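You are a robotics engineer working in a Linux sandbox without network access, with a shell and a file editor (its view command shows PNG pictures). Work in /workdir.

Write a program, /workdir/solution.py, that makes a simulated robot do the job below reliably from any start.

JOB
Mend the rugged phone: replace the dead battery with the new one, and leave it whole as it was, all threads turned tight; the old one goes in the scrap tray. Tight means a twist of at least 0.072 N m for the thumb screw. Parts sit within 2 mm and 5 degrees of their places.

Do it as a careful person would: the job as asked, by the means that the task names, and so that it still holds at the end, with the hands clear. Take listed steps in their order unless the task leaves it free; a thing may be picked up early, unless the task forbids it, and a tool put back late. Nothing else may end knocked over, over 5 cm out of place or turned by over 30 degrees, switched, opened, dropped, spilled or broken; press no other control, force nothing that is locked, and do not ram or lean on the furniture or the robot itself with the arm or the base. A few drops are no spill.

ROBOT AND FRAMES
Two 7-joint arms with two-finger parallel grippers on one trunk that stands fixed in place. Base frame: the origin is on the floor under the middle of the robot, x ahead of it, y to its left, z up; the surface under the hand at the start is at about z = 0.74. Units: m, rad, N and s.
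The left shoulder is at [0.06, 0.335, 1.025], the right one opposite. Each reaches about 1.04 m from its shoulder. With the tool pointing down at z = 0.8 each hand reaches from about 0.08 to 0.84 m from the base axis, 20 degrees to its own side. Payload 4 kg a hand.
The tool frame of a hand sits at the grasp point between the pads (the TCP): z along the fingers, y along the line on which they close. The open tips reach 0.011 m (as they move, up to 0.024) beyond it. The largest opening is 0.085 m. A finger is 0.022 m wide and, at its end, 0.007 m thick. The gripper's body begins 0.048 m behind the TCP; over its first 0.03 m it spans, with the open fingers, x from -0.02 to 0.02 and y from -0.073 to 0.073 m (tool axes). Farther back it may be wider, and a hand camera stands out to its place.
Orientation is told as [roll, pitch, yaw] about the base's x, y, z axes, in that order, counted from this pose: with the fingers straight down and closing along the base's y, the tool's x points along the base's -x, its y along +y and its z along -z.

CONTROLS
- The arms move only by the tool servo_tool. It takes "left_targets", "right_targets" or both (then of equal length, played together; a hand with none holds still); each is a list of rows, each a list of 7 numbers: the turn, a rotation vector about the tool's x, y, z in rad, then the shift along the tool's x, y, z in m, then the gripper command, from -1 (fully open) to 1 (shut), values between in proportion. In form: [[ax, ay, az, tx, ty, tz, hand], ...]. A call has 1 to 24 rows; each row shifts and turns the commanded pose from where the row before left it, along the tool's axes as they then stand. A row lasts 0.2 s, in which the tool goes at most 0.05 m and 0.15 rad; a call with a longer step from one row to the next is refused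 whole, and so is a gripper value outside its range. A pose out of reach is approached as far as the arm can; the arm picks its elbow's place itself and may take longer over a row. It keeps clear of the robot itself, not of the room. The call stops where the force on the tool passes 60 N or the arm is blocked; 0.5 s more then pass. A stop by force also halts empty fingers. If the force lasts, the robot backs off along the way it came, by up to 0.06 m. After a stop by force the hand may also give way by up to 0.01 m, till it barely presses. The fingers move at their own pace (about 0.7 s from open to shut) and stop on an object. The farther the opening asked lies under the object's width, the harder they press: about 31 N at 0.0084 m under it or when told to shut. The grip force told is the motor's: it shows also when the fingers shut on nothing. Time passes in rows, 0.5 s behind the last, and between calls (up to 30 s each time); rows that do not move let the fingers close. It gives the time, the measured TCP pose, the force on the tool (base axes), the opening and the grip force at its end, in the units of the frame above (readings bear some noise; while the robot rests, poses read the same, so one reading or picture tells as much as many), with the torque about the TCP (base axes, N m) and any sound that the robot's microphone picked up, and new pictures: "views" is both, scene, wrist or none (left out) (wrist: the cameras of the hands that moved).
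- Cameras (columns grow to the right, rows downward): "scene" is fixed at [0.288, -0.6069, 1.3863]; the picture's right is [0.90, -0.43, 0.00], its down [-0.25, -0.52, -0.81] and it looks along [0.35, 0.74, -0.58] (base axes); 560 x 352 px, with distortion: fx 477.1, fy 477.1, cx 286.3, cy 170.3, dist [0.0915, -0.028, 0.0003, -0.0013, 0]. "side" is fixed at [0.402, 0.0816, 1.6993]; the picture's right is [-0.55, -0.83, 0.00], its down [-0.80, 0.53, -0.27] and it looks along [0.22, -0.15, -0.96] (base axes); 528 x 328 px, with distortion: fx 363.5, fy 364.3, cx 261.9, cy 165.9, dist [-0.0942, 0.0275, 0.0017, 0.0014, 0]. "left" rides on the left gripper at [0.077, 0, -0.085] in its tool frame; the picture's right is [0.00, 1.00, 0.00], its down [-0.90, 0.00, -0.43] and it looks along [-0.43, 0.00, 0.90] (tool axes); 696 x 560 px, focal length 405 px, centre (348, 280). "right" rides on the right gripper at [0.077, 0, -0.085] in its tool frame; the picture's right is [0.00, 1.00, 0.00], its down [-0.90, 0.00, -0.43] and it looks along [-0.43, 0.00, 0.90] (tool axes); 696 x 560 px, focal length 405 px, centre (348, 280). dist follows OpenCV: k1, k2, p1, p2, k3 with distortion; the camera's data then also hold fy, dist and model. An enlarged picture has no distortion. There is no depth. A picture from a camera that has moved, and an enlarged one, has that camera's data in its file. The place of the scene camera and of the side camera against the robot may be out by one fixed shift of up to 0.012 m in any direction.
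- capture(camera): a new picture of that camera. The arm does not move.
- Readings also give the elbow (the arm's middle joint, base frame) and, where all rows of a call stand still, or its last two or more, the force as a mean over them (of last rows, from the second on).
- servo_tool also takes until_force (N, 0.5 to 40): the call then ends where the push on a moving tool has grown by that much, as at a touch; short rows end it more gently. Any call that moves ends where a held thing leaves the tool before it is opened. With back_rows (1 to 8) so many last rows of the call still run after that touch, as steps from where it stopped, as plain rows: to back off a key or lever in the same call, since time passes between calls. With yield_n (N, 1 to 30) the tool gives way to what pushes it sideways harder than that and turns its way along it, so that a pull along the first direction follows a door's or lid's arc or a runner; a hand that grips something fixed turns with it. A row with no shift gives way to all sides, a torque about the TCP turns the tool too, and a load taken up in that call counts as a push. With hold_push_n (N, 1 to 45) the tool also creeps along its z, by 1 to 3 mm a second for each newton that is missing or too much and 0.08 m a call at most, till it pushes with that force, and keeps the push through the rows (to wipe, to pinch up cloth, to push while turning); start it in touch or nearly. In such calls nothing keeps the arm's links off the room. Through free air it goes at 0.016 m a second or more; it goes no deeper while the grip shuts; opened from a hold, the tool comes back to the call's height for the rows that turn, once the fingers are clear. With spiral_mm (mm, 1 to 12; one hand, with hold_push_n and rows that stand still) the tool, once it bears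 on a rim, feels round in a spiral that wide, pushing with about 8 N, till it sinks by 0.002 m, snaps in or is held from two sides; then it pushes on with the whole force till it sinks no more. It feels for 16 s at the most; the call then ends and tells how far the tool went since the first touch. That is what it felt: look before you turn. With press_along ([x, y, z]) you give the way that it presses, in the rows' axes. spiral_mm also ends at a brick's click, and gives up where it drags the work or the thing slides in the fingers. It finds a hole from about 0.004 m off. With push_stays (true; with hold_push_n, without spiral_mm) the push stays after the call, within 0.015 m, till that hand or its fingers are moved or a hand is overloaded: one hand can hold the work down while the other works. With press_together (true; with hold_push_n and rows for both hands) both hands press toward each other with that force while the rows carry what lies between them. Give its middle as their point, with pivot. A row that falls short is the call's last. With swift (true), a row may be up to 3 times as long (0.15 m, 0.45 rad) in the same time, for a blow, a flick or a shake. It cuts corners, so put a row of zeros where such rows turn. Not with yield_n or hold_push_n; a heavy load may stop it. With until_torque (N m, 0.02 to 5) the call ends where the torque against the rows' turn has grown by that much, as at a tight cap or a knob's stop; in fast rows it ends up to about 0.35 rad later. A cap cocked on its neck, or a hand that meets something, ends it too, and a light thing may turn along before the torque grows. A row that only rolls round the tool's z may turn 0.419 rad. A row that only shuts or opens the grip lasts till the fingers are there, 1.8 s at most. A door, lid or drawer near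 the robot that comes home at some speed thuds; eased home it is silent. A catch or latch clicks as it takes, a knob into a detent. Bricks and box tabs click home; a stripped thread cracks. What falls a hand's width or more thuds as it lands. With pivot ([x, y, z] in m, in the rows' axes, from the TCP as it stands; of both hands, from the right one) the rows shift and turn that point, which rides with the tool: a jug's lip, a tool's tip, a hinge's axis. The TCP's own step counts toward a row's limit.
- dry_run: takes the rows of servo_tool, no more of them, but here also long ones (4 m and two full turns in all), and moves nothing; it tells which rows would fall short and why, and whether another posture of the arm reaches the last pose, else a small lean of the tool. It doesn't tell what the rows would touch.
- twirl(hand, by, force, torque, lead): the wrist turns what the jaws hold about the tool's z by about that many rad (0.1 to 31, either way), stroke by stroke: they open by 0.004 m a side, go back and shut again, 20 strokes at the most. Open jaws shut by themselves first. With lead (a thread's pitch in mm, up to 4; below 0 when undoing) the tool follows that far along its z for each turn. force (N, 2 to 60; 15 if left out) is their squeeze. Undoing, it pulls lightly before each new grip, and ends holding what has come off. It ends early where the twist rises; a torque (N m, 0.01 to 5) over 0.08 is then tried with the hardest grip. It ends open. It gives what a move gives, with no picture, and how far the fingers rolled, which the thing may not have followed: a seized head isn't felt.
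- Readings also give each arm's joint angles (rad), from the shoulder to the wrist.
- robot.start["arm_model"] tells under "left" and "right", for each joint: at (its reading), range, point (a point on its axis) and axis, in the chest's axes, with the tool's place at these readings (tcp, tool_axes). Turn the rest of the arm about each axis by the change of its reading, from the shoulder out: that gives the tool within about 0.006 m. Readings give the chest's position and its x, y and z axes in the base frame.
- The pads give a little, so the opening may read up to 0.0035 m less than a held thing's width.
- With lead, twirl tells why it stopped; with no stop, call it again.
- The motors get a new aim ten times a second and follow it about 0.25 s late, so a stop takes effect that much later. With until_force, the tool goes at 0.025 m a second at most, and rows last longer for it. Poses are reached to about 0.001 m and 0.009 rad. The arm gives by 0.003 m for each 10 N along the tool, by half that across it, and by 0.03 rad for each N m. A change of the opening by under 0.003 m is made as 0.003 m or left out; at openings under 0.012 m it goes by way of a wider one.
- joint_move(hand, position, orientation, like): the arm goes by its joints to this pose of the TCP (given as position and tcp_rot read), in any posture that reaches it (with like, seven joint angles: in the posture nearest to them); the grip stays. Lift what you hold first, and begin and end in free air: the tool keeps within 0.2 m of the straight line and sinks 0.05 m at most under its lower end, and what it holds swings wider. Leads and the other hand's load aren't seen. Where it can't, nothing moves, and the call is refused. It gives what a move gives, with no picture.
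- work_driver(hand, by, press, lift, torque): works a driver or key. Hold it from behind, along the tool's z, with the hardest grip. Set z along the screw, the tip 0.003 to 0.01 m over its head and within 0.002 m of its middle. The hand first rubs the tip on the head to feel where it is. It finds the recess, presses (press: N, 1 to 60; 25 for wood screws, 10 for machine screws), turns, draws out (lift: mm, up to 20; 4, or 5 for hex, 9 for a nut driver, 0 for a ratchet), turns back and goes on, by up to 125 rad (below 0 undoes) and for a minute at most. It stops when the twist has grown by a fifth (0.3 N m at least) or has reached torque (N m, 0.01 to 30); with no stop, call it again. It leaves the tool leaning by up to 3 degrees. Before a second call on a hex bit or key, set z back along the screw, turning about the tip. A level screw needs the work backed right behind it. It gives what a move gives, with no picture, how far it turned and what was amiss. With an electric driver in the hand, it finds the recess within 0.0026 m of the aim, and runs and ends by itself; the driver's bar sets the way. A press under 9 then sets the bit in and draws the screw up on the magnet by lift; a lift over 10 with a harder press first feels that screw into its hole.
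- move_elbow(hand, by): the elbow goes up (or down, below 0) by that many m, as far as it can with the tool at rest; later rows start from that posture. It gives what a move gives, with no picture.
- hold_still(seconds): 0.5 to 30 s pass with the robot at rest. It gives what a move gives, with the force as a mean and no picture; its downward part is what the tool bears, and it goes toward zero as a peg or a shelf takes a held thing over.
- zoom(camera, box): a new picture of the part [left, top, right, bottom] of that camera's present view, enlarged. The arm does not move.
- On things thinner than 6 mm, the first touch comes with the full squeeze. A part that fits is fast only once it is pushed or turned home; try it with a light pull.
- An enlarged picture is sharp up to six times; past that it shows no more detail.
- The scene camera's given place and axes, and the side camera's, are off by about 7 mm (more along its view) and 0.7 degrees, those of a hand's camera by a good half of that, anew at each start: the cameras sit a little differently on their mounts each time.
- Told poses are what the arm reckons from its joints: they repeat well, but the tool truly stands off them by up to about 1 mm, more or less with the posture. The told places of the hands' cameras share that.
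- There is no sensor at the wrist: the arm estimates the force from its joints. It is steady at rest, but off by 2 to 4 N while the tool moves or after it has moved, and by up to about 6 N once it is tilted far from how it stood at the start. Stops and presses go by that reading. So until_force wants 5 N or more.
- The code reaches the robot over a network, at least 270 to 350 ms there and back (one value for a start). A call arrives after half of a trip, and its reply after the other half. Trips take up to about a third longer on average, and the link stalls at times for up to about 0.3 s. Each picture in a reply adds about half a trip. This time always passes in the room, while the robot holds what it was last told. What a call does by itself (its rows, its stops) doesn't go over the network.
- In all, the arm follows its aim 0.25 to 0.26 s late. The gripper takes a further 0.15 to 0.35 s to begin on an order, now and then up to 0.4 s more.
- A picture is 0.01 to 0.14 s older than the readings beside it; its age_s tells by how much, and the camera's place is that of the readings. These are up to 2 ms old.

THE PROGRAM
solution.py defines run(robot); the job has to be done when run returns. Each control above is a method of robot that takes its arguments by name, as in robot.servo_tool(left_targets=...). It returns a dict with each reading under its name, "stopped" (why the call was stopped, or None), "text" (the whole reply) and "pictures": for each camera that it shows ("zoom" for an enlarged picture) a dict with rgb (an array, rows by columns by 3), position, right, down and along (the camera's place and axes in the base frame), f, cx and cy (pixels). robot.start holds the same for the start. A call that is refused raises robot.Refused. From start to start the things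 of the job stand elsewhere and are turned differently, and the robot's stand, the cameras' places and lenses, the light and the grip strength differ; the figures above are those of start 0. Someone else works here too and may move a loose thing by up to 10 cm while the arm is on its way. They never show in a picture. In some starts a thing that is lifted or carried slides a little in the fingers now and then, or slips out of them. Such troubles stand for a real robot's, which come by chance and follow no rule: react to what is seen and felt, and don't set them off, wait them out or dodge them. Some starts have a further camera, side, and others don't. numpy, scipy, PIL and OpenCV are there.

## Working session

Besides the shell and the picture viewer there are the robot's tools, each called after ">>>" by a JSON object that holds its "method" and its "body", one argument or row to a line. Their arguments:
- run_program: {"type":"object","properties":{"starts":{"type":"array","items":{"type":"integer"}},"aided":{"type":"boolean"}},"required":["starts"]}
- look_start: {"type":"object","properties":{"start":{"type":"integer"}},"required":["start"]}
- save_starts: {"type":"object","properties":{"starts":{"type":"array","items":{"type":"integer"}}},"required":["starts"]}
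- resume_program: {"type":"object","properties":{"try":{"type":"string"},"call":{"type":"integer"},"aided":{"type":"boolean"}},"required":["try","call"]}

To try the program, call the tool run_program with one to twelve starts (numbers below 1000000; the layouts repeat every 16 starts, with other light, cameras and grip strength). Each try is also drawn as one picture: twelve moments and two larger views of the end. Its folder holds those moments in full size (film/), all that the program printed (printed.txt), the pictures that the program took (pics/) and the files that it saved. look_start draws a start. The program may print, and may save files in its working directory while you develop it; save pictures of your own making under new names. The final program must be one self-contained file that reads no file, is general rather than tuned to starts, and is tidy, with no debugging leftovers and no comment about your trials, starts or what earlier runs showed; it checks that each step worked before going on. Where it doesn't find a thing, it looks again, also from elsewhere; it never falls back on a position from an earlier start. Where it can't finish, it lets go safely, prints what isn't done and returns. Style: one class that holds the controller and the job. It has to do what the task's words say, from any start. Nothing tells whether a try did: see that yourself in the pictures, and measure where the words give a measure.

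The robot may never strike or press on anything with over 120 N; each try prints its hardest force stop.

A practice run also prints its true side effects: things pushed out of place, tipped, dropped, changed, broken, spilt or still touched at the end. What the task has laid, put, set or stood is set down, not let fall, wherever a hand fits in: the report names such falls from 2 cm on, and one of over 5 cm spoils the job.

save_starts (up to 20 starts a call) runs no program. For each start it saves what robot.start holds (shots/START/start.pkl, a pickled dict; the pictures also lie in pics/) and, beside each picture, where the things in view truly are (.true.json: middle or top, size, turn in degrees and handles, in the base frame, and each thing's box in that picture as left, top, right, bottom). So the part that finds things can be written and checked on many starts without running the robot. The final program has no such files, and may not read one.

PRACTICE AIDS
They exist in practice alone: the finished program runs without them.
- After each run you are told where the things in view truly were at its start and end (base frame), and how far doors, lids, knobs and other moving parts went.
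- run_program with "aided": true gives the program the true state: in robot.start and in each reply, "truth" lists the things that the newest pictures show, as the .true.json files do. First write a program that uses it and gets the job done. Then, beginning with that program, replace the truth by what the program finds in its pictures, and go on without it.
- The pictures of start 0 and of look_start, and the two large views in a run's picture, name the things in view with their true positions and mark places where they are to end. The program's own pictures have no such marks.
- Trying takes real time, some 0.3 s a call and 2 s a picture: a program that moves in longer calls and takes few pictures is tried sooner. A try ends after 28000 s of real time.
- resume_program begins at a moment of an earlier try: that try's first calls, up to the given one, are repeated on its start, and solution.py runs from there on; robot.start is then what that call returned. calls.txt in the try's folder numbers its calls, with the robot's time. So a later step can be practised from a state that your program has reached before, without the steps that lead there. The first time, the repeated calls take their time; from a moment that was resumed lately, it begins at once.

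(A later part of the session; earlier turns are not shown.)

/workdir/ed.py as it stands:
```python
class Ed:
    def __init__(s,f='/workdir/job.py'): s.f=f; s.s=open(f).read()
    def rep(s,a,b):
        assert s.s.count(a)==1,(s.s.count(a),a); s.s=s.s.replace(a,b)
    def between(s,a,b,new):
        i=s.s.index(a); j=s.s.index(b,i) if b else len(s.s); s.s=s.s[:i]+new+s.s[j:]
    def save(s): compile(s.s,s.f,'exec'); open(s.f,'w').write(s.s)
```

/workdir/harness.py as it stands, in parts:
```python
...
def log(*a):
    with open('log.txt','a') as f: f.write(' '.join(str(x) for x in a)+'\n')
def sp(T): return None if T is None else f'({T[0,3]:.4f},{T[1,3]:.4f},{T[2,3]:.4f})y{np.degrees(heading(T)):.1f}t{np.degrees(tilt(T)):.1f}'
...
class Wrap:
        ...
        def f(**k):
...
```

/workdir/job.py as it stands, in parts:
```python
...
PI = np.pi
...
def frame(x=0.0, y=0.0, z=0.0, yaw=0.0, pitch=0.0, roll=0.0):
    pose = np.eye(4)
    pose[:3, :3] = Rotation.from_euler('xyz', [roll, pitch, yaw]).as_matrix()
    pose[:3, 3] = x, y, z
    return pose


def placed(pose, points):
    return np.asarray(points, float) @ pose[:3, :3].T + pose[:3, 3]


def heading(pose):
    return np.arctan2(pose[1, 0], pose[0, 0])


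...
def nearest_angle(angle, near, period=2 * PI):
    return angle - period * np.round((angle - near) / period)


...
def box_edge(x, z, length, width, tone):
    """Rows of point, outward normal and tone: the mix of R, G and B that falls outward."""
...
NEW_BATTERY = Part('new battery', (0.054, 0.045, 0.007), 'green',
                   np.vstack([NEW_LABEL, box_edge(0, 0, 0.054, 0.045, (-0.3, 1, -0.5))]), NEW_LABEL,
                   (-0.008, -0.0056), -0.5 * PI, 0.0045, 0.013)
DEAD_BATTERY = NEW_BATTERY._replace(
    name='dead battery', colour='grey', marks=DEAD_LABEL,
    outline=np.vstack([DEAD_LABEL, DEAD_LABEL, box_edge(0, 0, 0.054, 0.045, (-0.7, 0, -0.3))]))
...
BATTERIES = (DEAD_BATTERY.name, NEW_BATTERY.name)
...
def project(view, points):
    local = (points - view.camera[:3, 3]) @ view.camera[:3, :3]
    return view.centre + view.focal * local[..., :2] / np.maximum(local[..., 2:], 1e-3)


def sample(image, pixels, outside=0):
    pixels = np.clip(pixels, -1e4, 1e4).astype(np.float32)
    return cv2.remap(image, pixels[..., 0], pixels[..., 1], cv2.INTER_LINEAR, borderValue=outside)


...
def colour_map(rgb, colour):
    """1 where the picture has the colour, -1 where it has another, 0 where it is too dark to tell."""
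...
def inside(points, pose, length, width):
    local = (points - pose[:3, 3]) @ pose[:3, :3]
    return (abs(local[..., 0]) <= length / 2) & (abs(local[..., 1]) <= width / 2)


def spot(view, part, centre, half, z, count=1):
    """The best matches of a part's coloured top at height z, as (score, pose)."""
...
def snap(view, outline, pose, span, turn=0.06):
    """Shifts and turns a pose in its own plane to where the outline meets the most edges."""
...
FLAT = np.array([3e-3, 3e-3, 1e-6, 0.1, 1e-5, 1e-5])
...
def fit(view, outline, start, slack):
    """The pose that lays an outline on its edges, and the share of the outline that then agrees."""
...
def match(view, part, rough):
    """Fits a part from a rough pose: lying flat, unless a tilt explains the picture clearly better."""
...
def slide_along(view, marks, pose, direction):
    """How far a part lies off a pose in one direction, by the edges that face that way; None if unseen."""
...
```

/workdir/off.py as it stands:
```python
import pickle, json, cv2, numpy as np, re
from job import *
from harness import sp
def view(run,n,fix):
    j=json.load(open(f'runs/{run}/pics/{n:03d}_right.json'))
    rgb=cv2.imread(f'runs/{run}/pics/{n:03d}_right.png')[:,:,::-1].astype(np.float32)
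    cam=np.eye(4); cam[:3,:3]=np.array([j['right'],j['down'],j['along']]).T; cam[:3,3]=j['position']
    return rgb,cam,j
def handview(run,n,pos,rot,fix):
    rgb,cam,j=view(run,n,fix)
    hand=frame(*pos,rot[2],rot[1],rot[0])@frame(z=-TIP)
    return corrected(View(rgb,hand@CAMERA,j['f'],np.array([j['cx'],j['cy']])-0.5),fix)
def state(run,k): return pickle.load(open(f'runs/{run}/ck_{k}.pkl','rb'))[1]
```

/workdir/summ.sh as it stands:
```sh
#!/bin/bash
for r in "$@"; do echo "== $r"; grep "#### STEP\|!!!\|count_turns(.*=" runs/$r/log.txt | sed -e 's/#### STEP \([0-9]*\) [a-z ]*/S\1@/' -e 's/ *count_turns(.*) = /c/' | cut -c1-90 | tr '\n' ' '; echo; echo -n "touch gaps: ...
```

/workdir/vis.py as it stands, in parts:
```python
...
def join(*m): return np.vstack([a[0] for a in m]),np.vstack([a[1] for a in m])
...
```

View /workdir/v.png

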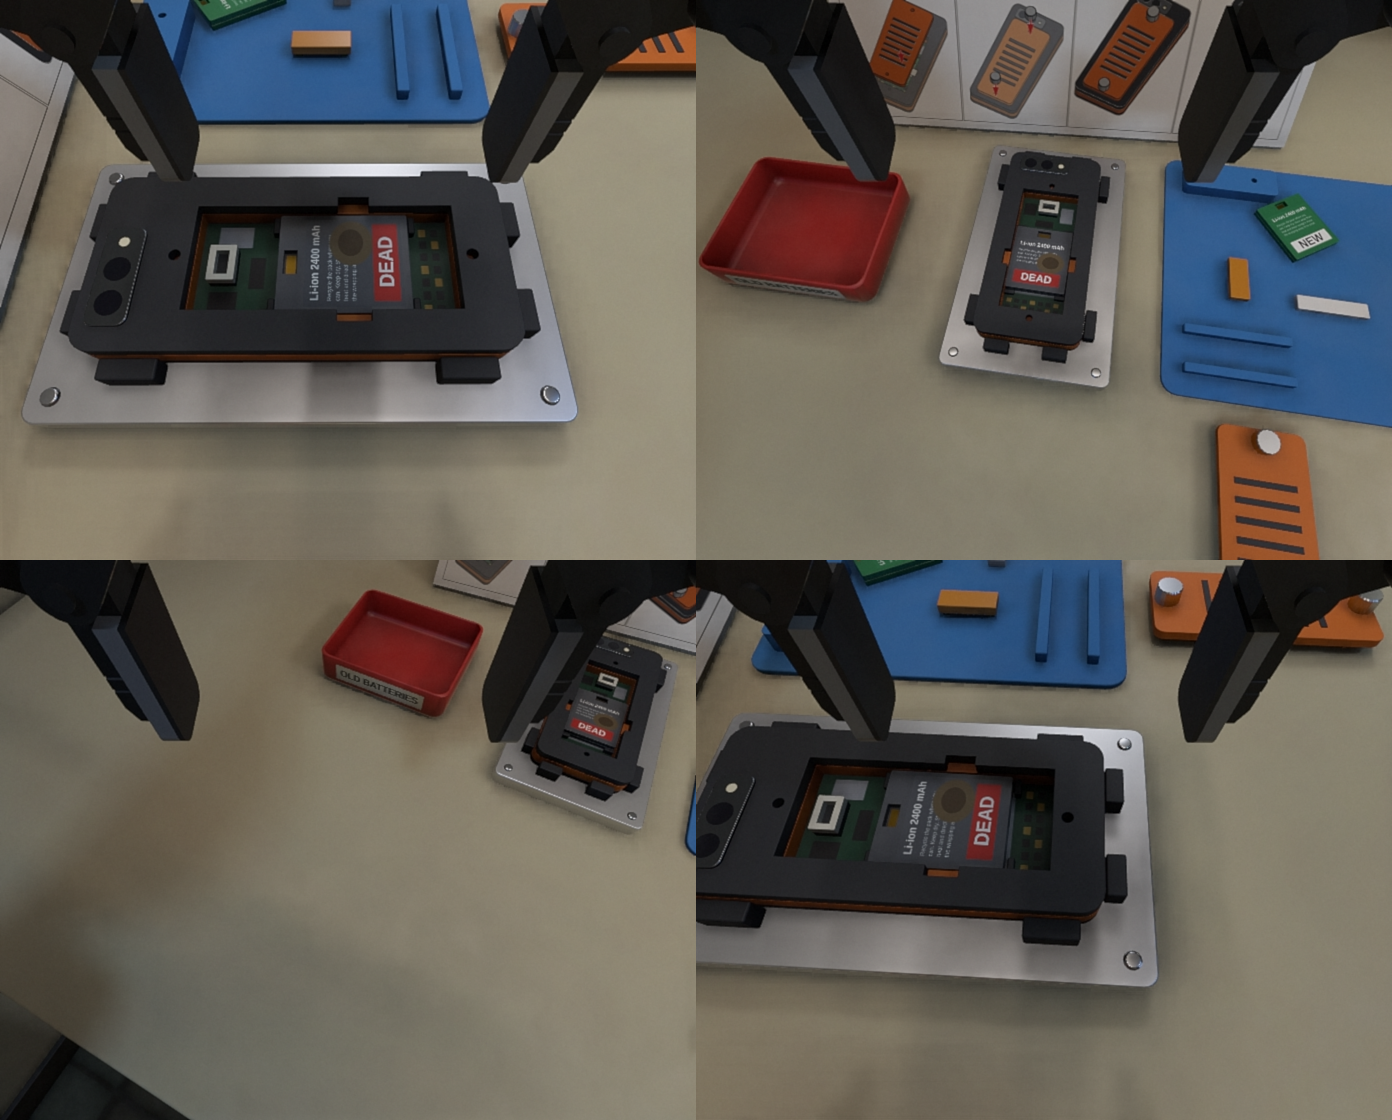

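```bash
cd /workdir; awk '/#### STEP 8 /,/#### STEP 9 /' runs/044_start30/log.txt | grep -v "^      \[\|match(\|spot(" | cut -c1-150 | head -70; bash summ.sh 044_start30
```

```text
#### STEP 8 put in the new battery 454.3
  >install(new battery)
  >find(new battery)
  >seek(new battery, [ 0.6367 -0.2217     nan])
  >free_phone()
    recognise(view, new battery, (0.6367,-0.2217,0.7522)y-0.2t0.0, 0.2000) = (0.6733,-0.2136,0.7531)y-19.0t0.0 cpu4.7
  >measure(new battery, (0.6733,-0.2136,0.7531)y-19.0t0.0)
    measure(new battery, (0.6733,-0.2136,0.7531)y-19.0t0.0) = (0.6751,-0.2131,0.7531)y-18.9t0.0
    seek(new battery, [ 0.6367 -0.2217     nan]) = (0.6751,-0.2131,0.7531)y-18.9t0.0
    find(new battery) = (0.6751,-0.2131,0.7531)y-18.9t0.0
  >measure_phone(-1.5708)
    measure_phone(-1.5708) = view
  >fetch(new battery)
  >find(new battery)
  >measure(new battery, (0.6751,-0.2131,0.7531)y-18.9t0.0)
    measure(new battery, (0.6751,-0.2131,0.7531)y-18.9t0.0) = (0.6751,-0.2127,0.7531)y-18.9t0.0
    find(new battery) = (0.6751,-0.2127,0.7531)y-18.9t0.0
  >take(new battery, (0.6751,-0.2127,0.7531)y-18.9t0.0, -1.5708)
    touch([ 0.6751 -0.2127  0.74  ], [ 0. -0.  1.]) = 0.0086
    take(new battery, (0.6751,-0.2127,0.7531)y-18.9t0.0, -1.5708) = False
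  >find(new battery)
  >measure(new battery, (0.6751,-0.2127,0.7531)y-18.9t0.0)
    measure(new battery, (0.6751,-0.2127,0.7531)y-18.9t0.0) = (0.6747,-0.2132,0.7531)y-18.8t0.0
    find(new battery) = (0.6747,-0.2132,0.7531)y-18.8t0.0
  >choose_spots(new battery)
    free_spots(view, [ 0.6367 -0.2217  0.7452], 0.1700, 0.7452, [0.0700, 0.0700], blu) = [[ 0.6187 -0.1557  0.7452], [ 0.7087 -0.2817  0.7452], [ 0.78
  >shift(new battery)
  >find(new battery)
  >measure(new battery, (0.6747,-0.2132,0.7531)y-18.8t0.0)
    measure(new battery, (0.6747,-0.2132,0.7531)y-18.8t0.0) = (0.6752,-0.2131,0.7531)y-18.9t0.0
    find(new battery) = (0.6752,-0.2131,0.7531)y-18.9t0.0
  >take(new battery, (0.6752,-0.2131,0.7531)y-18.9t0.0, -1.5708, 0)
    touch([ 0.6752 -0.2131  0.74  ], [ 0. -0.  1.]) = 0.0086
    take(new battery, (0.6752,-0.2131,0.7531)y-18.9t0.0, -1.5708, 0) = False
  >find(new battery)
  >measure(new battery, (0.6752,-0.2131,0.7531)y-18.9t0.0)
    measure(new battery, (0.6752,-0.2131,0.7531)y-18.9t0.0) = (0.6750,-0.2132,0.7531)y-18.8t0.0
    find(new battery) = (0.6750,-0.2132,0.7531)y-18.8t0.0
  >take(new battery, (0.6750,-0.2132,0.7531)y-18.8t0.0, 0.0000, 0)
    touch([ 0.675  -0.2132  0.742 ], [ 0. -0.  1.]) = -0.0008
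  >lift(new battery, (0.6749,-0.2135,0.7523)y-18.8t0.0, (0.0000,0.0000,0.0000))
  >load_offset()
    load_offset() = 0.0008
    take(new battery, (0.6750,-0.2132,0.7531)y-18.8t0.0, 0.0000, 0) = True
  >put_down()
    touch([ 0.6188 -0.1557  0.7451]) = -0.0002
  >release()
  >find(new battery)
  >measure(new battery, (0.6200,-0.1557,0.7520)y-0.4t0.8)
    measure(new battery, (0.6200,-0.1557,0.7520)y-0.4t0.8) = (0.6192,-0.1557,0.7520)y-0.5t0.8
    find(new battery) = (0.6192,-0.1557,0.7520)y-0.5t0.8
  >take(new battery, (0.6192,-0.1557,0.7520)y-0.5t0.8, -1.5708)
    touch([ 0.6192 -0.1557  0.7389], [ 0. -0.  1.]) = 0.0020
  >lift(new battery, (0.6192,-0.1547,0.7540)y-0.5t0.0, (0.0000,0.0000,0.0000)y)
  >load_offset()
    load_offset() = -0.0005
    take(new battery, (0.6192,-0.1557,0.7520)y-0.5t0.8, -1.5708) = True
  >insert(new battery)
  >load_offset()
    load_offset() = -0.0000
    touch([ 0.6107 -0.019   0.7561]) = 0.0149
    touch([ 0.6107 -0.0196  0.7561]) = 0.0151
    touch([ 0.6107 -0.0183  0.7561]) = 0.0151
  >load_offset()
    load_offset() = -0.0000
    touch([ 0.61   -0.019   0.7561]) = 0.0152
    touch([ 0.6113 -0.019   0.7561]) = 0.0150
    touch([ 0.61   -0.0196  0.7561]) = 0.0151
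  >load_offset()
    load_offset() = 0.0000
== 044_start30
S0@0.0 S1@10.0 S2@52.4 c0.0000 c4.9999 S3@166.9 c0.0000 c4.8572 S4@274.6 S5@310.1 S6@358.3 S7@395.1 S8@454.3 !!! Trouble: the new battery does not sit in its place. S9@643.1 S10@682.5 S11@722.1 S12@757.0 c5.2856 c0.1430 S13@890.1 c5.1425 c0.2856 
touch gaps: | S4 5.9 -0.5 | S5 -0.7 0.1 -0.3 | S6 3.0 -0.2 | S7 0.1 0.1 | S8 8.6 8.6 -0.8 -0.2 2.0 14.9 15.1 15.1 15.2 15.0 15.1 2.3 0.0 13.0 -0.0 | S9 0.0 0.9 | S10 0.2 1.1 | S11 0.3 0.4 | S12 
offsets: 0.2 0.1 0.5 0.7 0.8 -0.5 -0.0 -0.0 0.0 0.9 -0.0 0.8 0.1 0.5 0.3 -0.3 -0.0 
heard: pop'] heard: pop'] heard: snap'] heard: snap'] 
```

```bash
cd /workdir; cp job.py job_v4.py; cat > e1.py <<'E'
from ed import Ed
e=Ed()
e.rep('''NEW_LABEL = box_edge(-0.0173, 0.0002, 0.0105, 0.0355, (1, 0, 0))
DEAD_LABEL = box_edge(-0.0173, 0.0002, 0.0105, 0.0355, (1, -1, 0))
''','''LABEL_X, LABEL_SIZE = -0.0173, (0.0105, 0.0355)
NEW_LABEL = box_edge(LABEL_X, 0.0002, *LABEL_SIZE, (1, 0, 0))
DEAD_LABEL = box_edge(LABEL_X, 0.0002, *LABEL_SIZE, (1, -1, 0))
''')
e.rep('''BATTERIES = (DEAD_BATTERY.name, NEW_BATTERY.name)
''','''BATTERIES = {DEAD_BATTERY.name: 'red', NEW_BATTERY.name: 'white'}   # with the colours of their labels
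''')
e.between('def recognise(view','def slide_along(','''def right_way(view, pose):
    """Tells whether a battery's body lies on that side of its label on which a pose has it."""
    def colours(offsets):
        points = [[(LABEL_X + x, y, 0) for y in np.linspace(-0.016, 0.016, 17)] for x in offsets]
        return sample(view.rgb, project(view, placed(pose, points)))

    body = np.median(colours((-0.0075, 0.0075)), axis=(0, 1))
    here, opposite = (np.median(abs(colours(way * np.arange(0.012, 0.042, 0.002)) - body).sum(-1)) for way in (1, -1))
    return here < opposite


def rough_poses(view, part, near, half):
    """Where a part may lie: at a pose, or at its height and up to a distance from it."""
    yield near
    for score, patch in spot(view, part, near[:3, 3], half, near[2, 3], count=3):
        yaw = nearest_angle(heading(patch), heading(near), PI)
        if score > 0.25:
            yield from (frame(*patch[:3, 3], yaw + way * PI / 2) for way in range(4 if part.name in BATTERIES else 1))
    if part.name in BATTERIES:
        label = part._replace(size=LABEL_SIZE, colour=BATTERIES[part.name])
        for score, patch in spot(view, label, near[:3, 3], half + 0.02, near[2, 3], count=4):
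            if score > 0.1:
                yield from (patch @ frame(yaw=way) @ frame(-LABEL_X) for way in (0, PI))


def recognise(view, part, near, half):
    """Finds a part at the height of a pose and up to a distance from it; gives its pose, or None."""
    best, best_share = None, 0.6
    for rough in rough_poses(view, part, near, half):
        pose, share = match(view, part, rough)
        if share > best_share and (part.name not in BATTERIES or right_way(view, pose)):
            best, best_share = pose, share
        if best_share > 0.9:
            break
    return best


''')
e.save()
E
python3 e1.py; cat > t12.py <<'E'
from off import *
import job, harness, sys, glob
np.set_printoptions(precision=4,suppress=True,linewidth=200)
def views(run):
    """pair capture calls with picture files"""
    L=open(f'runs/{run}/log.txt').read().split('\n'); last=None; caps=[]
    for l in L:
        m=re.match(r'\s+\[(\d+)\] r\d+ .*? p=(\[.*?\]) e=.*? r=(\[.*?\])',l)
        if m: last=(json.loads(m[2]),json.loads(m[3]))
        m=re.match(r'\s+\[(\d+)\] capture',l)
        if m: caps.append((int(m[1]),last))
    files=sorted(int(f.split('/')[-1].split('_')[0]) for f in glob.glob(f'runs/{run}/pics/*_right.png'))[1:]
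    fix=state(run,1)['camera_fix']
    return {c:(lambda n=n,p=p:handview(run,n,p[0],p[1],fix)) for (c,p),n in zip(caps,files)}
if __name__=='__main__':
    run='044_start18'; V=views(run); S=state(run,6); ph=S['phone']; seat=ph@frame(DEAD_BATTERY.seat[0],0,DEAD_BATTERY.seat[1]); print(sp(seat))
    for c in (156,182,184):
        v=V[c]()
        p,s=fit(v,DEAD_LABEL,snap(v,DEAD_LABEL,seat,0.004),FLAT); print(c,'marks',sp(p),s,right_way(v,p),right_way(v,p@frame(2*LABEL_X,yaw=PI)))
        for r in rough_poses(v,DEAD_BATTERY,seat,0.05):
            p,s=match(v,DEAD_BATTERY,r)
            if s>0.4: print('    ',sp(r),sp(p),round(s,2),right_way(v,p))
    for c in (170,172,174,176,180):
        v=V[c](); print(c,[(round(s,2),sp(p)) for s,p in spot(v,DEAD_BATTERY._replace(size=LABEL_SIZE,colour='red'),seat[:3,3],0.2,0.751,4)])
        for z in (0.751,0.7735):
          for r in rough_poses(v,DEAD_BATTERY,frame(0.65,0.0,z),0.2):
            p,s=match(v,DEAD_BATTERY,r)
            if s>0.45: print('    ',sp(r),sp(p),round(s,2),right_way(v,p))
E
python3 t12.py
```

```text
(0.6611,0.0298,0.7639)y-0.2t0.0
156 marks (0.6614,0.0300,0.7639)y-0.1t0.0 1.0 True False
     (0.6611,0.0298,0.7639)y-0.2t0.0 (0.6615,0.0305,0.7648)y-0.1t0.0 0.48 True
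     (0.6612,0.0285,0.7639)y0.0t0.0 (0.6615,0.0305,0.7648)y-0.1t0.0 0.48 True
     (0.6266,0.0285,0.7639)y180.0t0.0 (0.6269,0.0302,0.7642)y179.9t0.0 0.48 False
182 marks (0.6625,0.0301,0.7639)y-0.8t0.0 1.0 True False
     (0.6611,0.0298,0.7639)y-0.2t0.0 (0.6624,0.0303,0.7644)y-0.8t0.0 0.48 True
     (0.6632,0.0305,0.7639)y0.0t0.0 (0.6624,0.0303,0.7644)y-0.8t0.0 0.48 True
     (0.6286,0.0305,0.7639)y180.0t0.0 (0.6279,0.0306,0.7641)y179.2t0.0 0.48 False
     (0.6632,0.0085,0.7639)y0.0t0.0 (0.6611,0.0157,0.7676)y-5.3t15.5 0.41 True
184 marks (0.6623,0.0302,0.7639)y-0.7t0.0 1.0 True False
     (0.6611,0.0298,0.7639)y-0.2t0.0 (0.6622,0.0306,0.7646)y-0.7t0.0 0.48 True
     (0.6632,0.0305,0.7639)y0.0t0.0 (0.6622,0.0306,0.7646)y-0.7t0.0 0.48 True
     (0.6286,0.0305,0.7639)y180.0t0.0 (0.6277,0.0306,0.7639)y179.3t0.0 0.48 False
170 [(np.float32(0.58), '(0.6359,0.2305,0.7510)y-90.0t0.0'), (np.float32(0.58), '(0.7199,0.1665,0.7510)y-54.0t0.0'), (np.float32(0.57), '(0.7199,0.2305,0.7510)y-90.0t0.0'), (np.float32(0.55), '(0.6239,0.2165,0.7510)y0.0t0.0')]
172 [(np.float32(0.7), '(0.6339,0.1565,0.7510)y-90.0t0.0'), (np.float32(0.59), '(0.7259,0.1885,0.7510)y-72.0t0.0'), (np.float32(0.57), '(0.6519,0.1625,0.7510)y-72.0t0.0'), (np.float32(0.51), '(0.7039,0.1685,0.7510)y24.0t0.0')]
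174 [(np.float32(0.58), '(0.6379,0.2305,0.7510)y-90.0t0.0'), (np.float32(0.57), '(0.7219,0.2305,0.7510)y-90.0t0.0'), (np.float32(0.55), '(0.6279,0.1625,0.7510)y84.0t0.0'), (np.float32(0.55), '(0.6259,0.2165,0.7510)y0.0t0.0')]
     (0.7228,0.2035,0.7510)y-90.0t0.0 (0.7206,0.2033,0.7704)y-89.9t45.9 0.5 False
     (0.7175,0.2068,0.7510)y180.0t0.0 (0.7162,0.2090,0.7753)y-179.3t46.1 0.5 False
     (0.6955,0.2088,0.7735)y180.0t0.0 (0.7158,0.2115,0.7757)y-178.1t46.0 0.49 False
176 [(np.float32(0.58), '(0.7339,0.2305,0.7510)y-90.0t0.0'), (np.float32(0.54), '(0.7459,0.2165,0.7510)y0.0t0.0'), (np.float32(0.53), '(0.6259,0.1585,0.7510)y84.0t0.0'), (np.float32(0.47), '(0.7339,0.1725,0.7510)y-60.0t0.0')]
     (0.6266,0.1760,0.7510)y84.0t0.0 (0.6289,0.1800,0.7416)y94.5t11.6 0.49 True
     (0.6046,0.1600,0.7735)y84.0t0.0 (0.6062,0.1652,0.7634)y96.2t14.7 0.47 True
180 [(np.float32(0.58), '(0.6419,0.2305,0.7510)y-90.0t0.0'), (np.float32(0.56), '(0.7279,0.2305,0.7510)y-90.0t0.0'), (np.float32(0.55), '(0.6279,0.1625,0.7510)y84.0t0.0'), (np.float32(0.54), '(0.6299,0.2165,0.7510)y0.0t0.0')]
     (0.7288,0.2381,0.7510)y90.0t0.0 (0.7456,0.2461,0.7525)y89.4t38.4 0.5 True
     (0.6428,0.2381,0.7510)y90.0t0.0 (0.6462,0.2390,0.7292)y89.7t45.2 0.5 True
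     (0.6090,0.0170,0.7735)y-168.0t0.0 (0.6047,0.0206,0.7820)y179.4t0.0 0.46 True
     (0.6968,0.2035,0.7735)y-90.0t0.0 (0.6945,0.2053,0.7872)y-89.7t35.6 0.5 True
     (0.6208,0.2381,0.7735)y90.0t0.0 (0.6039,0.2327,0.7721)y88.7t45.0 0.48 False
     (0.6915,0.2068,0.7735)y180.0t0.0 (0.6913,0.2120,0.7897)y-178.7t35.5 0.5 True
```

```bash
cd /workdir; cat > e2.py <<'E'
from ed import Ed
e=Ed()
e.rep("box_edge(0, 0, 0.054, 0.045, (-0.7, 0, -0.3))","box_edge(0, 0, 0.054, 0.045, (0, 0, 0))")
e.rep('''def snap(view, outline''','''def contrast(fall, tone):
    """How much a tone falls across an edge; where none is given, how much the colour changes."""
    return np.where(tone.any(-1), (fall * tone).sum(-1), abs(fall).mean(-1))


def snap(view, outline''')
e.rep("fall = ((sample(soft, pixels - 1.5 * normals) - sample(soft, pixels + 1.5 * normals)) * outline[:, 6:]).sum(-1)",
      "fall = contrast(sample(soft, pixels - 1.5 * normals) - sample(soft, pixels + 1.5 * normals), outline[:, 6:])")
e.rep('''    profile = (profile * outline[:, None, 6:]).sum(-1)
    fall = profile[:, :-4] - profile[:, 4:]
''','''    fall = contrast(profile[:, :-4] - profile[:, 4:], outline[:, None, 6:])
''')
e.rep('''def spot(view, part, centre, half, z, count=1):
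    """The best matches of a part's coloured top at height z, as (score, pose)."""''',
'''def spot(view, part, centre, half, z, count=1, penalty=1):
    """The best matches of a part's coloured top at height z, as (score, pose); its colour round it counts against."""''')
e.rep("- cv2.filter2D(colours.clip(0), -1, band / band.sum(), borderType","- cv2.filter2D(colours.clip(0), -1, penalty * band / band.sum(), borderType")
e.rep("half + 0.02, near[2, 3], count=4):\n            if score > 0.1:","half + 0.02, near[2, 3], count=3, penalty=3):\n            if score > 0.1:")
e.save()
E
python3 e2.py; python3 t12.py
```

```text
(0.6611,0.0298,0.7639)y-0.2t0.0
156 marks (0.6614,0.0300,0.7639)y-0.1t0.0 1.0 True False
     (0.6611,0.0298,0.7639)y-0.2t0.0 (0.6615,0.0302,0.7642)y-0.2t0.0 0.86 True
     (0.6612,0.0285,0.7639)y0.0t0.0 (0.6615,0.0302,0.7642)y-0.2t0.0 0.86 True
     (0.6266,0.0285,0.7639)y180.0t0.0 (0.6268,0.0301,0.7639)y179.9t0.0 0.56 False
     (0.6612,0.0105,0.7639)y0.0t0.0 (0.6614,0.0090,0.7643)y-0.2t0.0 0.46 False
182 marks (0.6625,0.0301,0.7639)y-0.8t0.0 1.0 True False
     (0.6611,0.0298,0.7639)y-0.2t0.0 (0.6624,0.0304,0.7644)y-0.8t0.0 0.81 True
     (0.6632,0.0305,0.7639)y0.0t0.0 (0.6624,0.0304,0.7644)y-0.8t0.0 0.81 True
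     (0.6286,0.0305,0.7639)y180.0t0.0 (0.6279,0.0306,0.7640)y179.2t0.0 0.56 False
184 marks (0.6623,0.0302,0.7639)y-0.7t0.0 1.0 True False
     (0.6611,0.0298,0.7639)y-0.2t0.0 (0.6623,0.0304,0.7642)y-0.8t0.0 0.8 True
     (0.6632,0.0305,0.7639)y0.0t0.0 (0.6623,0.0303,0.7642)y-0.8t0.0 0.8 True
     (0.6286,0.0305,0.7639)y180.0t0.0 (0.6278,0.0306,0.7637)y179.2t0.0 0.56 False
170 [(np.float32(0.58), '(0.6359,0.2305,0.7510)y-90.0t0.0'), (np.float32(0.58), '(0.7199,0.1665,0.7510)y-54.0t0.0'), (np.float32(0.57), '(0.7199,0.2305,0.7510)y-90.0t0.0'), (np.float32(0.55), '(0.6239,0.2165,0.7510)y0.0t0.0')]
     (0.6581,0.0308,0.7735)y0.0t0.0 (0.6617,0.0308,0.7645)y-0.5t0.0 0.95 True
     (0.6235,0.0308,0.7735)y180.0t0.0 (0.6205,0.0299,0.7781)y-178.2t7.4 0.71 False
172 [(np.float32(0.7), '(0.6339,0.1565,0.7510)y-90.0t0.0'), (np.float32(0.59), '(0.7259,0.1885,0.7510)y-72.0t0.0'), (np.float32(0.57), '(0.6519,0.1625,0.7510)y-72.0t0.0'), (np.float32(0.51), '(0.7039,0.1685,0.7510)y24.0t0.0')]
     (0.6500,0.0000,0.7735)y0.0t0.0 (0.6634,0.0107,0.7630)y0.1t0.0 0.46 False
     (0.6561,0.0268,0.7735)y0.0t0.0 (0.6601,0.0296,0.7681)y0.1t0.0 0.82 True
     (0.6215,0.0268,0.7735)y180.0t0.0 (0.6197,0.0248,0.7769)y179.3t0.0 0.68 False
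174 [(np.float32(0.58), '(0.6379,0.2305,0.7510)y-90.0t0.0'), (np.float32(0.57), '(0.7219,0.2305,0.7510)y-90.0t0.0'), (np.float32(0.55), '(0.6279,0.1625,0.7510)y84.0t0.0'), (np.float32(0.55), '(0.6259,0.2165,0.7510)y0.0t0.0')]
     (0.6541,0.0328,0.7735)y0.0t0.0 (0.6612,0.0303,0.7637)y-1.0t0.0 0.92 True
     (0.6195,0.0328,0.7735)y180.0t0.0 (0.6184,0.0326,0.7762)y179.7t0.0 0.66 False
176 [(np.float32(0.58), '(0.7339,0.2305,0.7510)y-90.0t0.0'), (np.float32(0.54), '(0.7459,0.2165,0.7510)y0.0t0.0'), (np.float32(0.53), '(0.6259,0.1585,0.7510)y84.0t0.0'), (np.float32(0.47), '(0.7339,0.1725,0.7510)y-60.0t0.0')]
     (0.6500,0.0000,0.7735)y0.0t0.0 (0.6402,0.0086,0.7820)y-0.3t0.6 0.53 True
180 [(np.float32(0.58), '(0.6419,0.2305,0.7510)y-90.0t0.0'), (np.float32(0.56), '(0.7279,0.2305,0.7510)y-90.0t0.0'), (np.float32(0.55), '(0.6279,0.1625,0.7510)y84.0t0.0'), (np.float32(0.54), '(0.6299,0.2165,0.7510)y0.0t0.0')]
     (0.6090,0.0170,0.7735)y-168.0t0.0 (0.6190,0.0152,0.7679)y-165.1t17.3 0.48 False
     (0.6501,0.0348,0.7735)y0.0t0.0 (0.6446,0.0335,0.7774)y-0.4t0.0 0.76 True
     (0.6155,0.0348,0.7735)y180.0t0.0 (0.6292,0.0299,0.7603)y179.9t0.0 0.76 False
```

```bash
cd /workdir; cat > t13.py <<'E'
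from t12 import *
import os
from multiprocessing import Pool
def work(run):
    out=[]
    if not os.path.exists(f'runs/{run}/ck_8.pkl'): return ''
    L=open(f'runs/{run}/log.txt').read(); V=views(run); S=state(run,7); rim=S['phone'][2,3]
    a=L[L.index('#### STEP 7'):L.index('#### STEP 8')]; c=int(re.findall(r'\[(\d+)\] capture',a)[-1])
    tray=S['places'][TRAY.name]; z=rim+MAT_Z+0.007
    s,p=spot(V[c](),DEAD_BATTERY,tray[:3,3],0.04,z)[0]
    r=recognise(V[c](),DEAD_BATTERY,frame(*tray[:2,3],z),0.06)
    c0=int(re.findall(r'\[(\d+)\] capture',a)[1]); s0,p0=spot(V[c0](),DEAD_BATTERY,tray[:3,3],0.04,z)[0]
    out.append(f'{run} tray {s:.2f} {inside(p[:3,3],tray,0.11,0.13)} empty {s0:.2f} {inside(p0[:3,3],tray,0.11,0.13)} rec dz {(r[2,3]-z)*1e3 if r is not None else 99:.1f}')
    b=L[L.index('#### STEP 8'):]
    m=re.search(r'>measure\(new battery, \((.*?),(.*?),(.*?)\)y(.*?)t(.*?)\)\n.*?\[(\d+)\] capture',b,re.S)
    g=frame(float(m[1]),float(m[2]),float(m[3]),np.radians(float(m[4])))
    v=V[int(m[6])](); r=recognise(v,NEW_BATTERY,g,0.02)
    out.append(f'far dz {(g[2,3]-z)*1e3:.1f} t{m[5]} close dz {(r[2,3]-z)*1e3:.1f} {sp(r)} share {match(v,NEW_BATTERY,r)[1]:.2f}')
    return ' | '.join(out)
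if __name__=='__main__':
    runs=sorted(r for r in os.listdir('runs') if r[:3] in('039','044'))
    for o in Pool(4).map(work,runs): print(o)
E
nproc; OMP_NUM_THREADS=1 python3 t13.py
```

```text
2multiprocessing.pool.RemoteTraceback: 
"""
Traceback (most recent call last):
  File "/workdir/t13.py", line 16, in work
    g=frame(float(m[1]),float(m[2]),float(m[3]),np.radians(float(m[4])))
                  ~^^^
TypeError: 'NoneType' object is not subscriptable
"""

The above exception was the direct cause of the following exception:

Traceback (most recent call last):
  File "/workdir/t13.py", line 22, in <module>
    for o in Pool(4).map(work,runs): print(o)
             ~~~~~~~~~~~^^^^^^^^^^^
TypeError: 'NoneType' object is not subscriptable
```

```bash
cd /workdir; sed -i 's/^    g=frame(float/    if not m: return out[0]\n    g=frame(float/; s/Pool(4)/Pool(2)/' t13.py; OMP_NUM_THREADS=1 python3 t13.py
```

```text
039_start16 tray 0.27 True empty 0.00 True rec dz 99.0

039_start24 tray 0.00 False empty 0.00 False rec dz 99.0
039_start25 tray 0.00 False empty 0.00 False rec dz 99.0
039_start27 tray 0.00 False empty 0.00 False rec dz 99.0
039_start31 tray 0.00 False empty 0.00 False rec dz 99.0
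044_start17 tray 0.17 True empty -0.08 False rec dz 99.0 | far dz 0.4 t0.0 close dz -0.1 (0.6273,-0.1932,0.7509)y-35.1t0.0 share 1.00

044_start19 tray 0.30 True empty -0.22 False rec dz -0.0 | far dz 0.2 t0.0 close dz 0.2 (0.6628,-0.3323,0.7509)y33.5t0.0 share 1.00
044_start20 tray 0.16 True empty -0.22 False rec dz 99.0 | far dz 0.4 t0.0 close dz 0.0 (0.7475,-0.2855,0.7514)y24.7t0.0 share 1.00
044_start21 tray 0.17 True empty -0.16 False rec dz 99.0 | far dz 0.4 t0.0 close dz -0.4 (0.6522,-0.1763,0.7505)y12.1t0.0 share 1.00
044_start22 tray 0.14 True empty -0.13 False rec dz 99.0 | far dz -1.1 t0.0 close dz 0.4 (0.6537,-0.1894,0.7513)y3.7t0.0 share 1.00
044_start23 tray 0.15 True empty -0.13 False rec dz 99.0 | far dz 8.0 t9.5 close dz 5.3 (0.5958,-0.1847,0.7566)y-31.4t8.5 share 1.00

044_start28 tray 0.18 True empty -0.08 False rec dz 99.0 | far dz 0.2 t0.0 close dz 0.0 (0.6377,-0.1728,0.7511)y-23.5t0.0 share 1.00
044_start29 tray 0.07 True empty -0.24 False rec dz 99.0 | far dz -0.4 t0.0 close dz -0.3 (0.6769,-0.1902,0.7509)y13.6t0.0 share 1.00
044_start30 tray 0.19 True empty -0.16 False rec dz 99.0 | far dz 0.9 t0.0 close dz -0.2 (0.6748,-0.2136,0.7520)y-19.0t0.0 share 1.00
044_start35 tray 0.50 True empty -0.08 False rec dz -0.4 | far dz 0.4 t0.0 close dz -0.3 (0.6634,-0.3319,0.7507)y33.3t0.0 share 1.00
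```

```bash
cd /workdir; cat > t14.py <<'E'
from t12 import *
ims=[]
for run in ['044_start17','044_start29','044_start35','044_start22','044_start20','044_start30']:
    L=open(f'runs/{run}/log.txt').read(); V=views(run)
    a=L[L.index('#### STEP 7'):L.index('#### STEP 8')]; a=a[a.rindex('>release'):]; cs=[int(c) for c in re.findall(r'\[(\d+)\] capture',a)]
    print(run,cs,[l.strip()[-60:] for l in a.split('\n') if 'recognise' in l])
    v=V[cs[0]](); im=v.rgb[100:420,170:520,::-1]; cm=colour_map(v.rgb,'grey')[100:420,170:520]
    ims.append(np.vstack([im,np.repeat((cm[...,None]+1)*127,3,2)]))
cv2.imwrite('v.png',np.hstack(ims))
E
python3 t14.py
```

```text
044_start17 [148] ['-48.3t0.0, 0.0600) = (0.6261,0.1734,0.7490)y-48.3t0.0 cpu1.1']
044_start29 [171] ['-50.7t0.0, 0.0600) = (0.6692,0.1682,0.7582)y-50.6t0.0 cpu0.9']
044_start35 [149, 151] ['tery, (0.6233,0.0702,0.7510)y-0.1t0.0, 0.0600) = None cpu2.7']
044_start22 [149] ['-48.1t0.0, 0.0600) = (0.6214,0.1712,0.7553)y-48.0t0.0 cpu1.4']
044_start20 [172] ['-55.2t0.0, 0.0600) = (0.7293,0.1229,0.7495)y-55.0t3.2 cpu2.4']
044_start30 [149] ['-47.9t0.0, 0.0600) = (0.6241,0.1733,0.7505)y-48.5t0.0 cpu1.2'][ WARN:0@1.263] global loadsave.cpp:1063 imwrite_ Unsupported depth image for selected encoder is fallbacked to CV_8U.
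```

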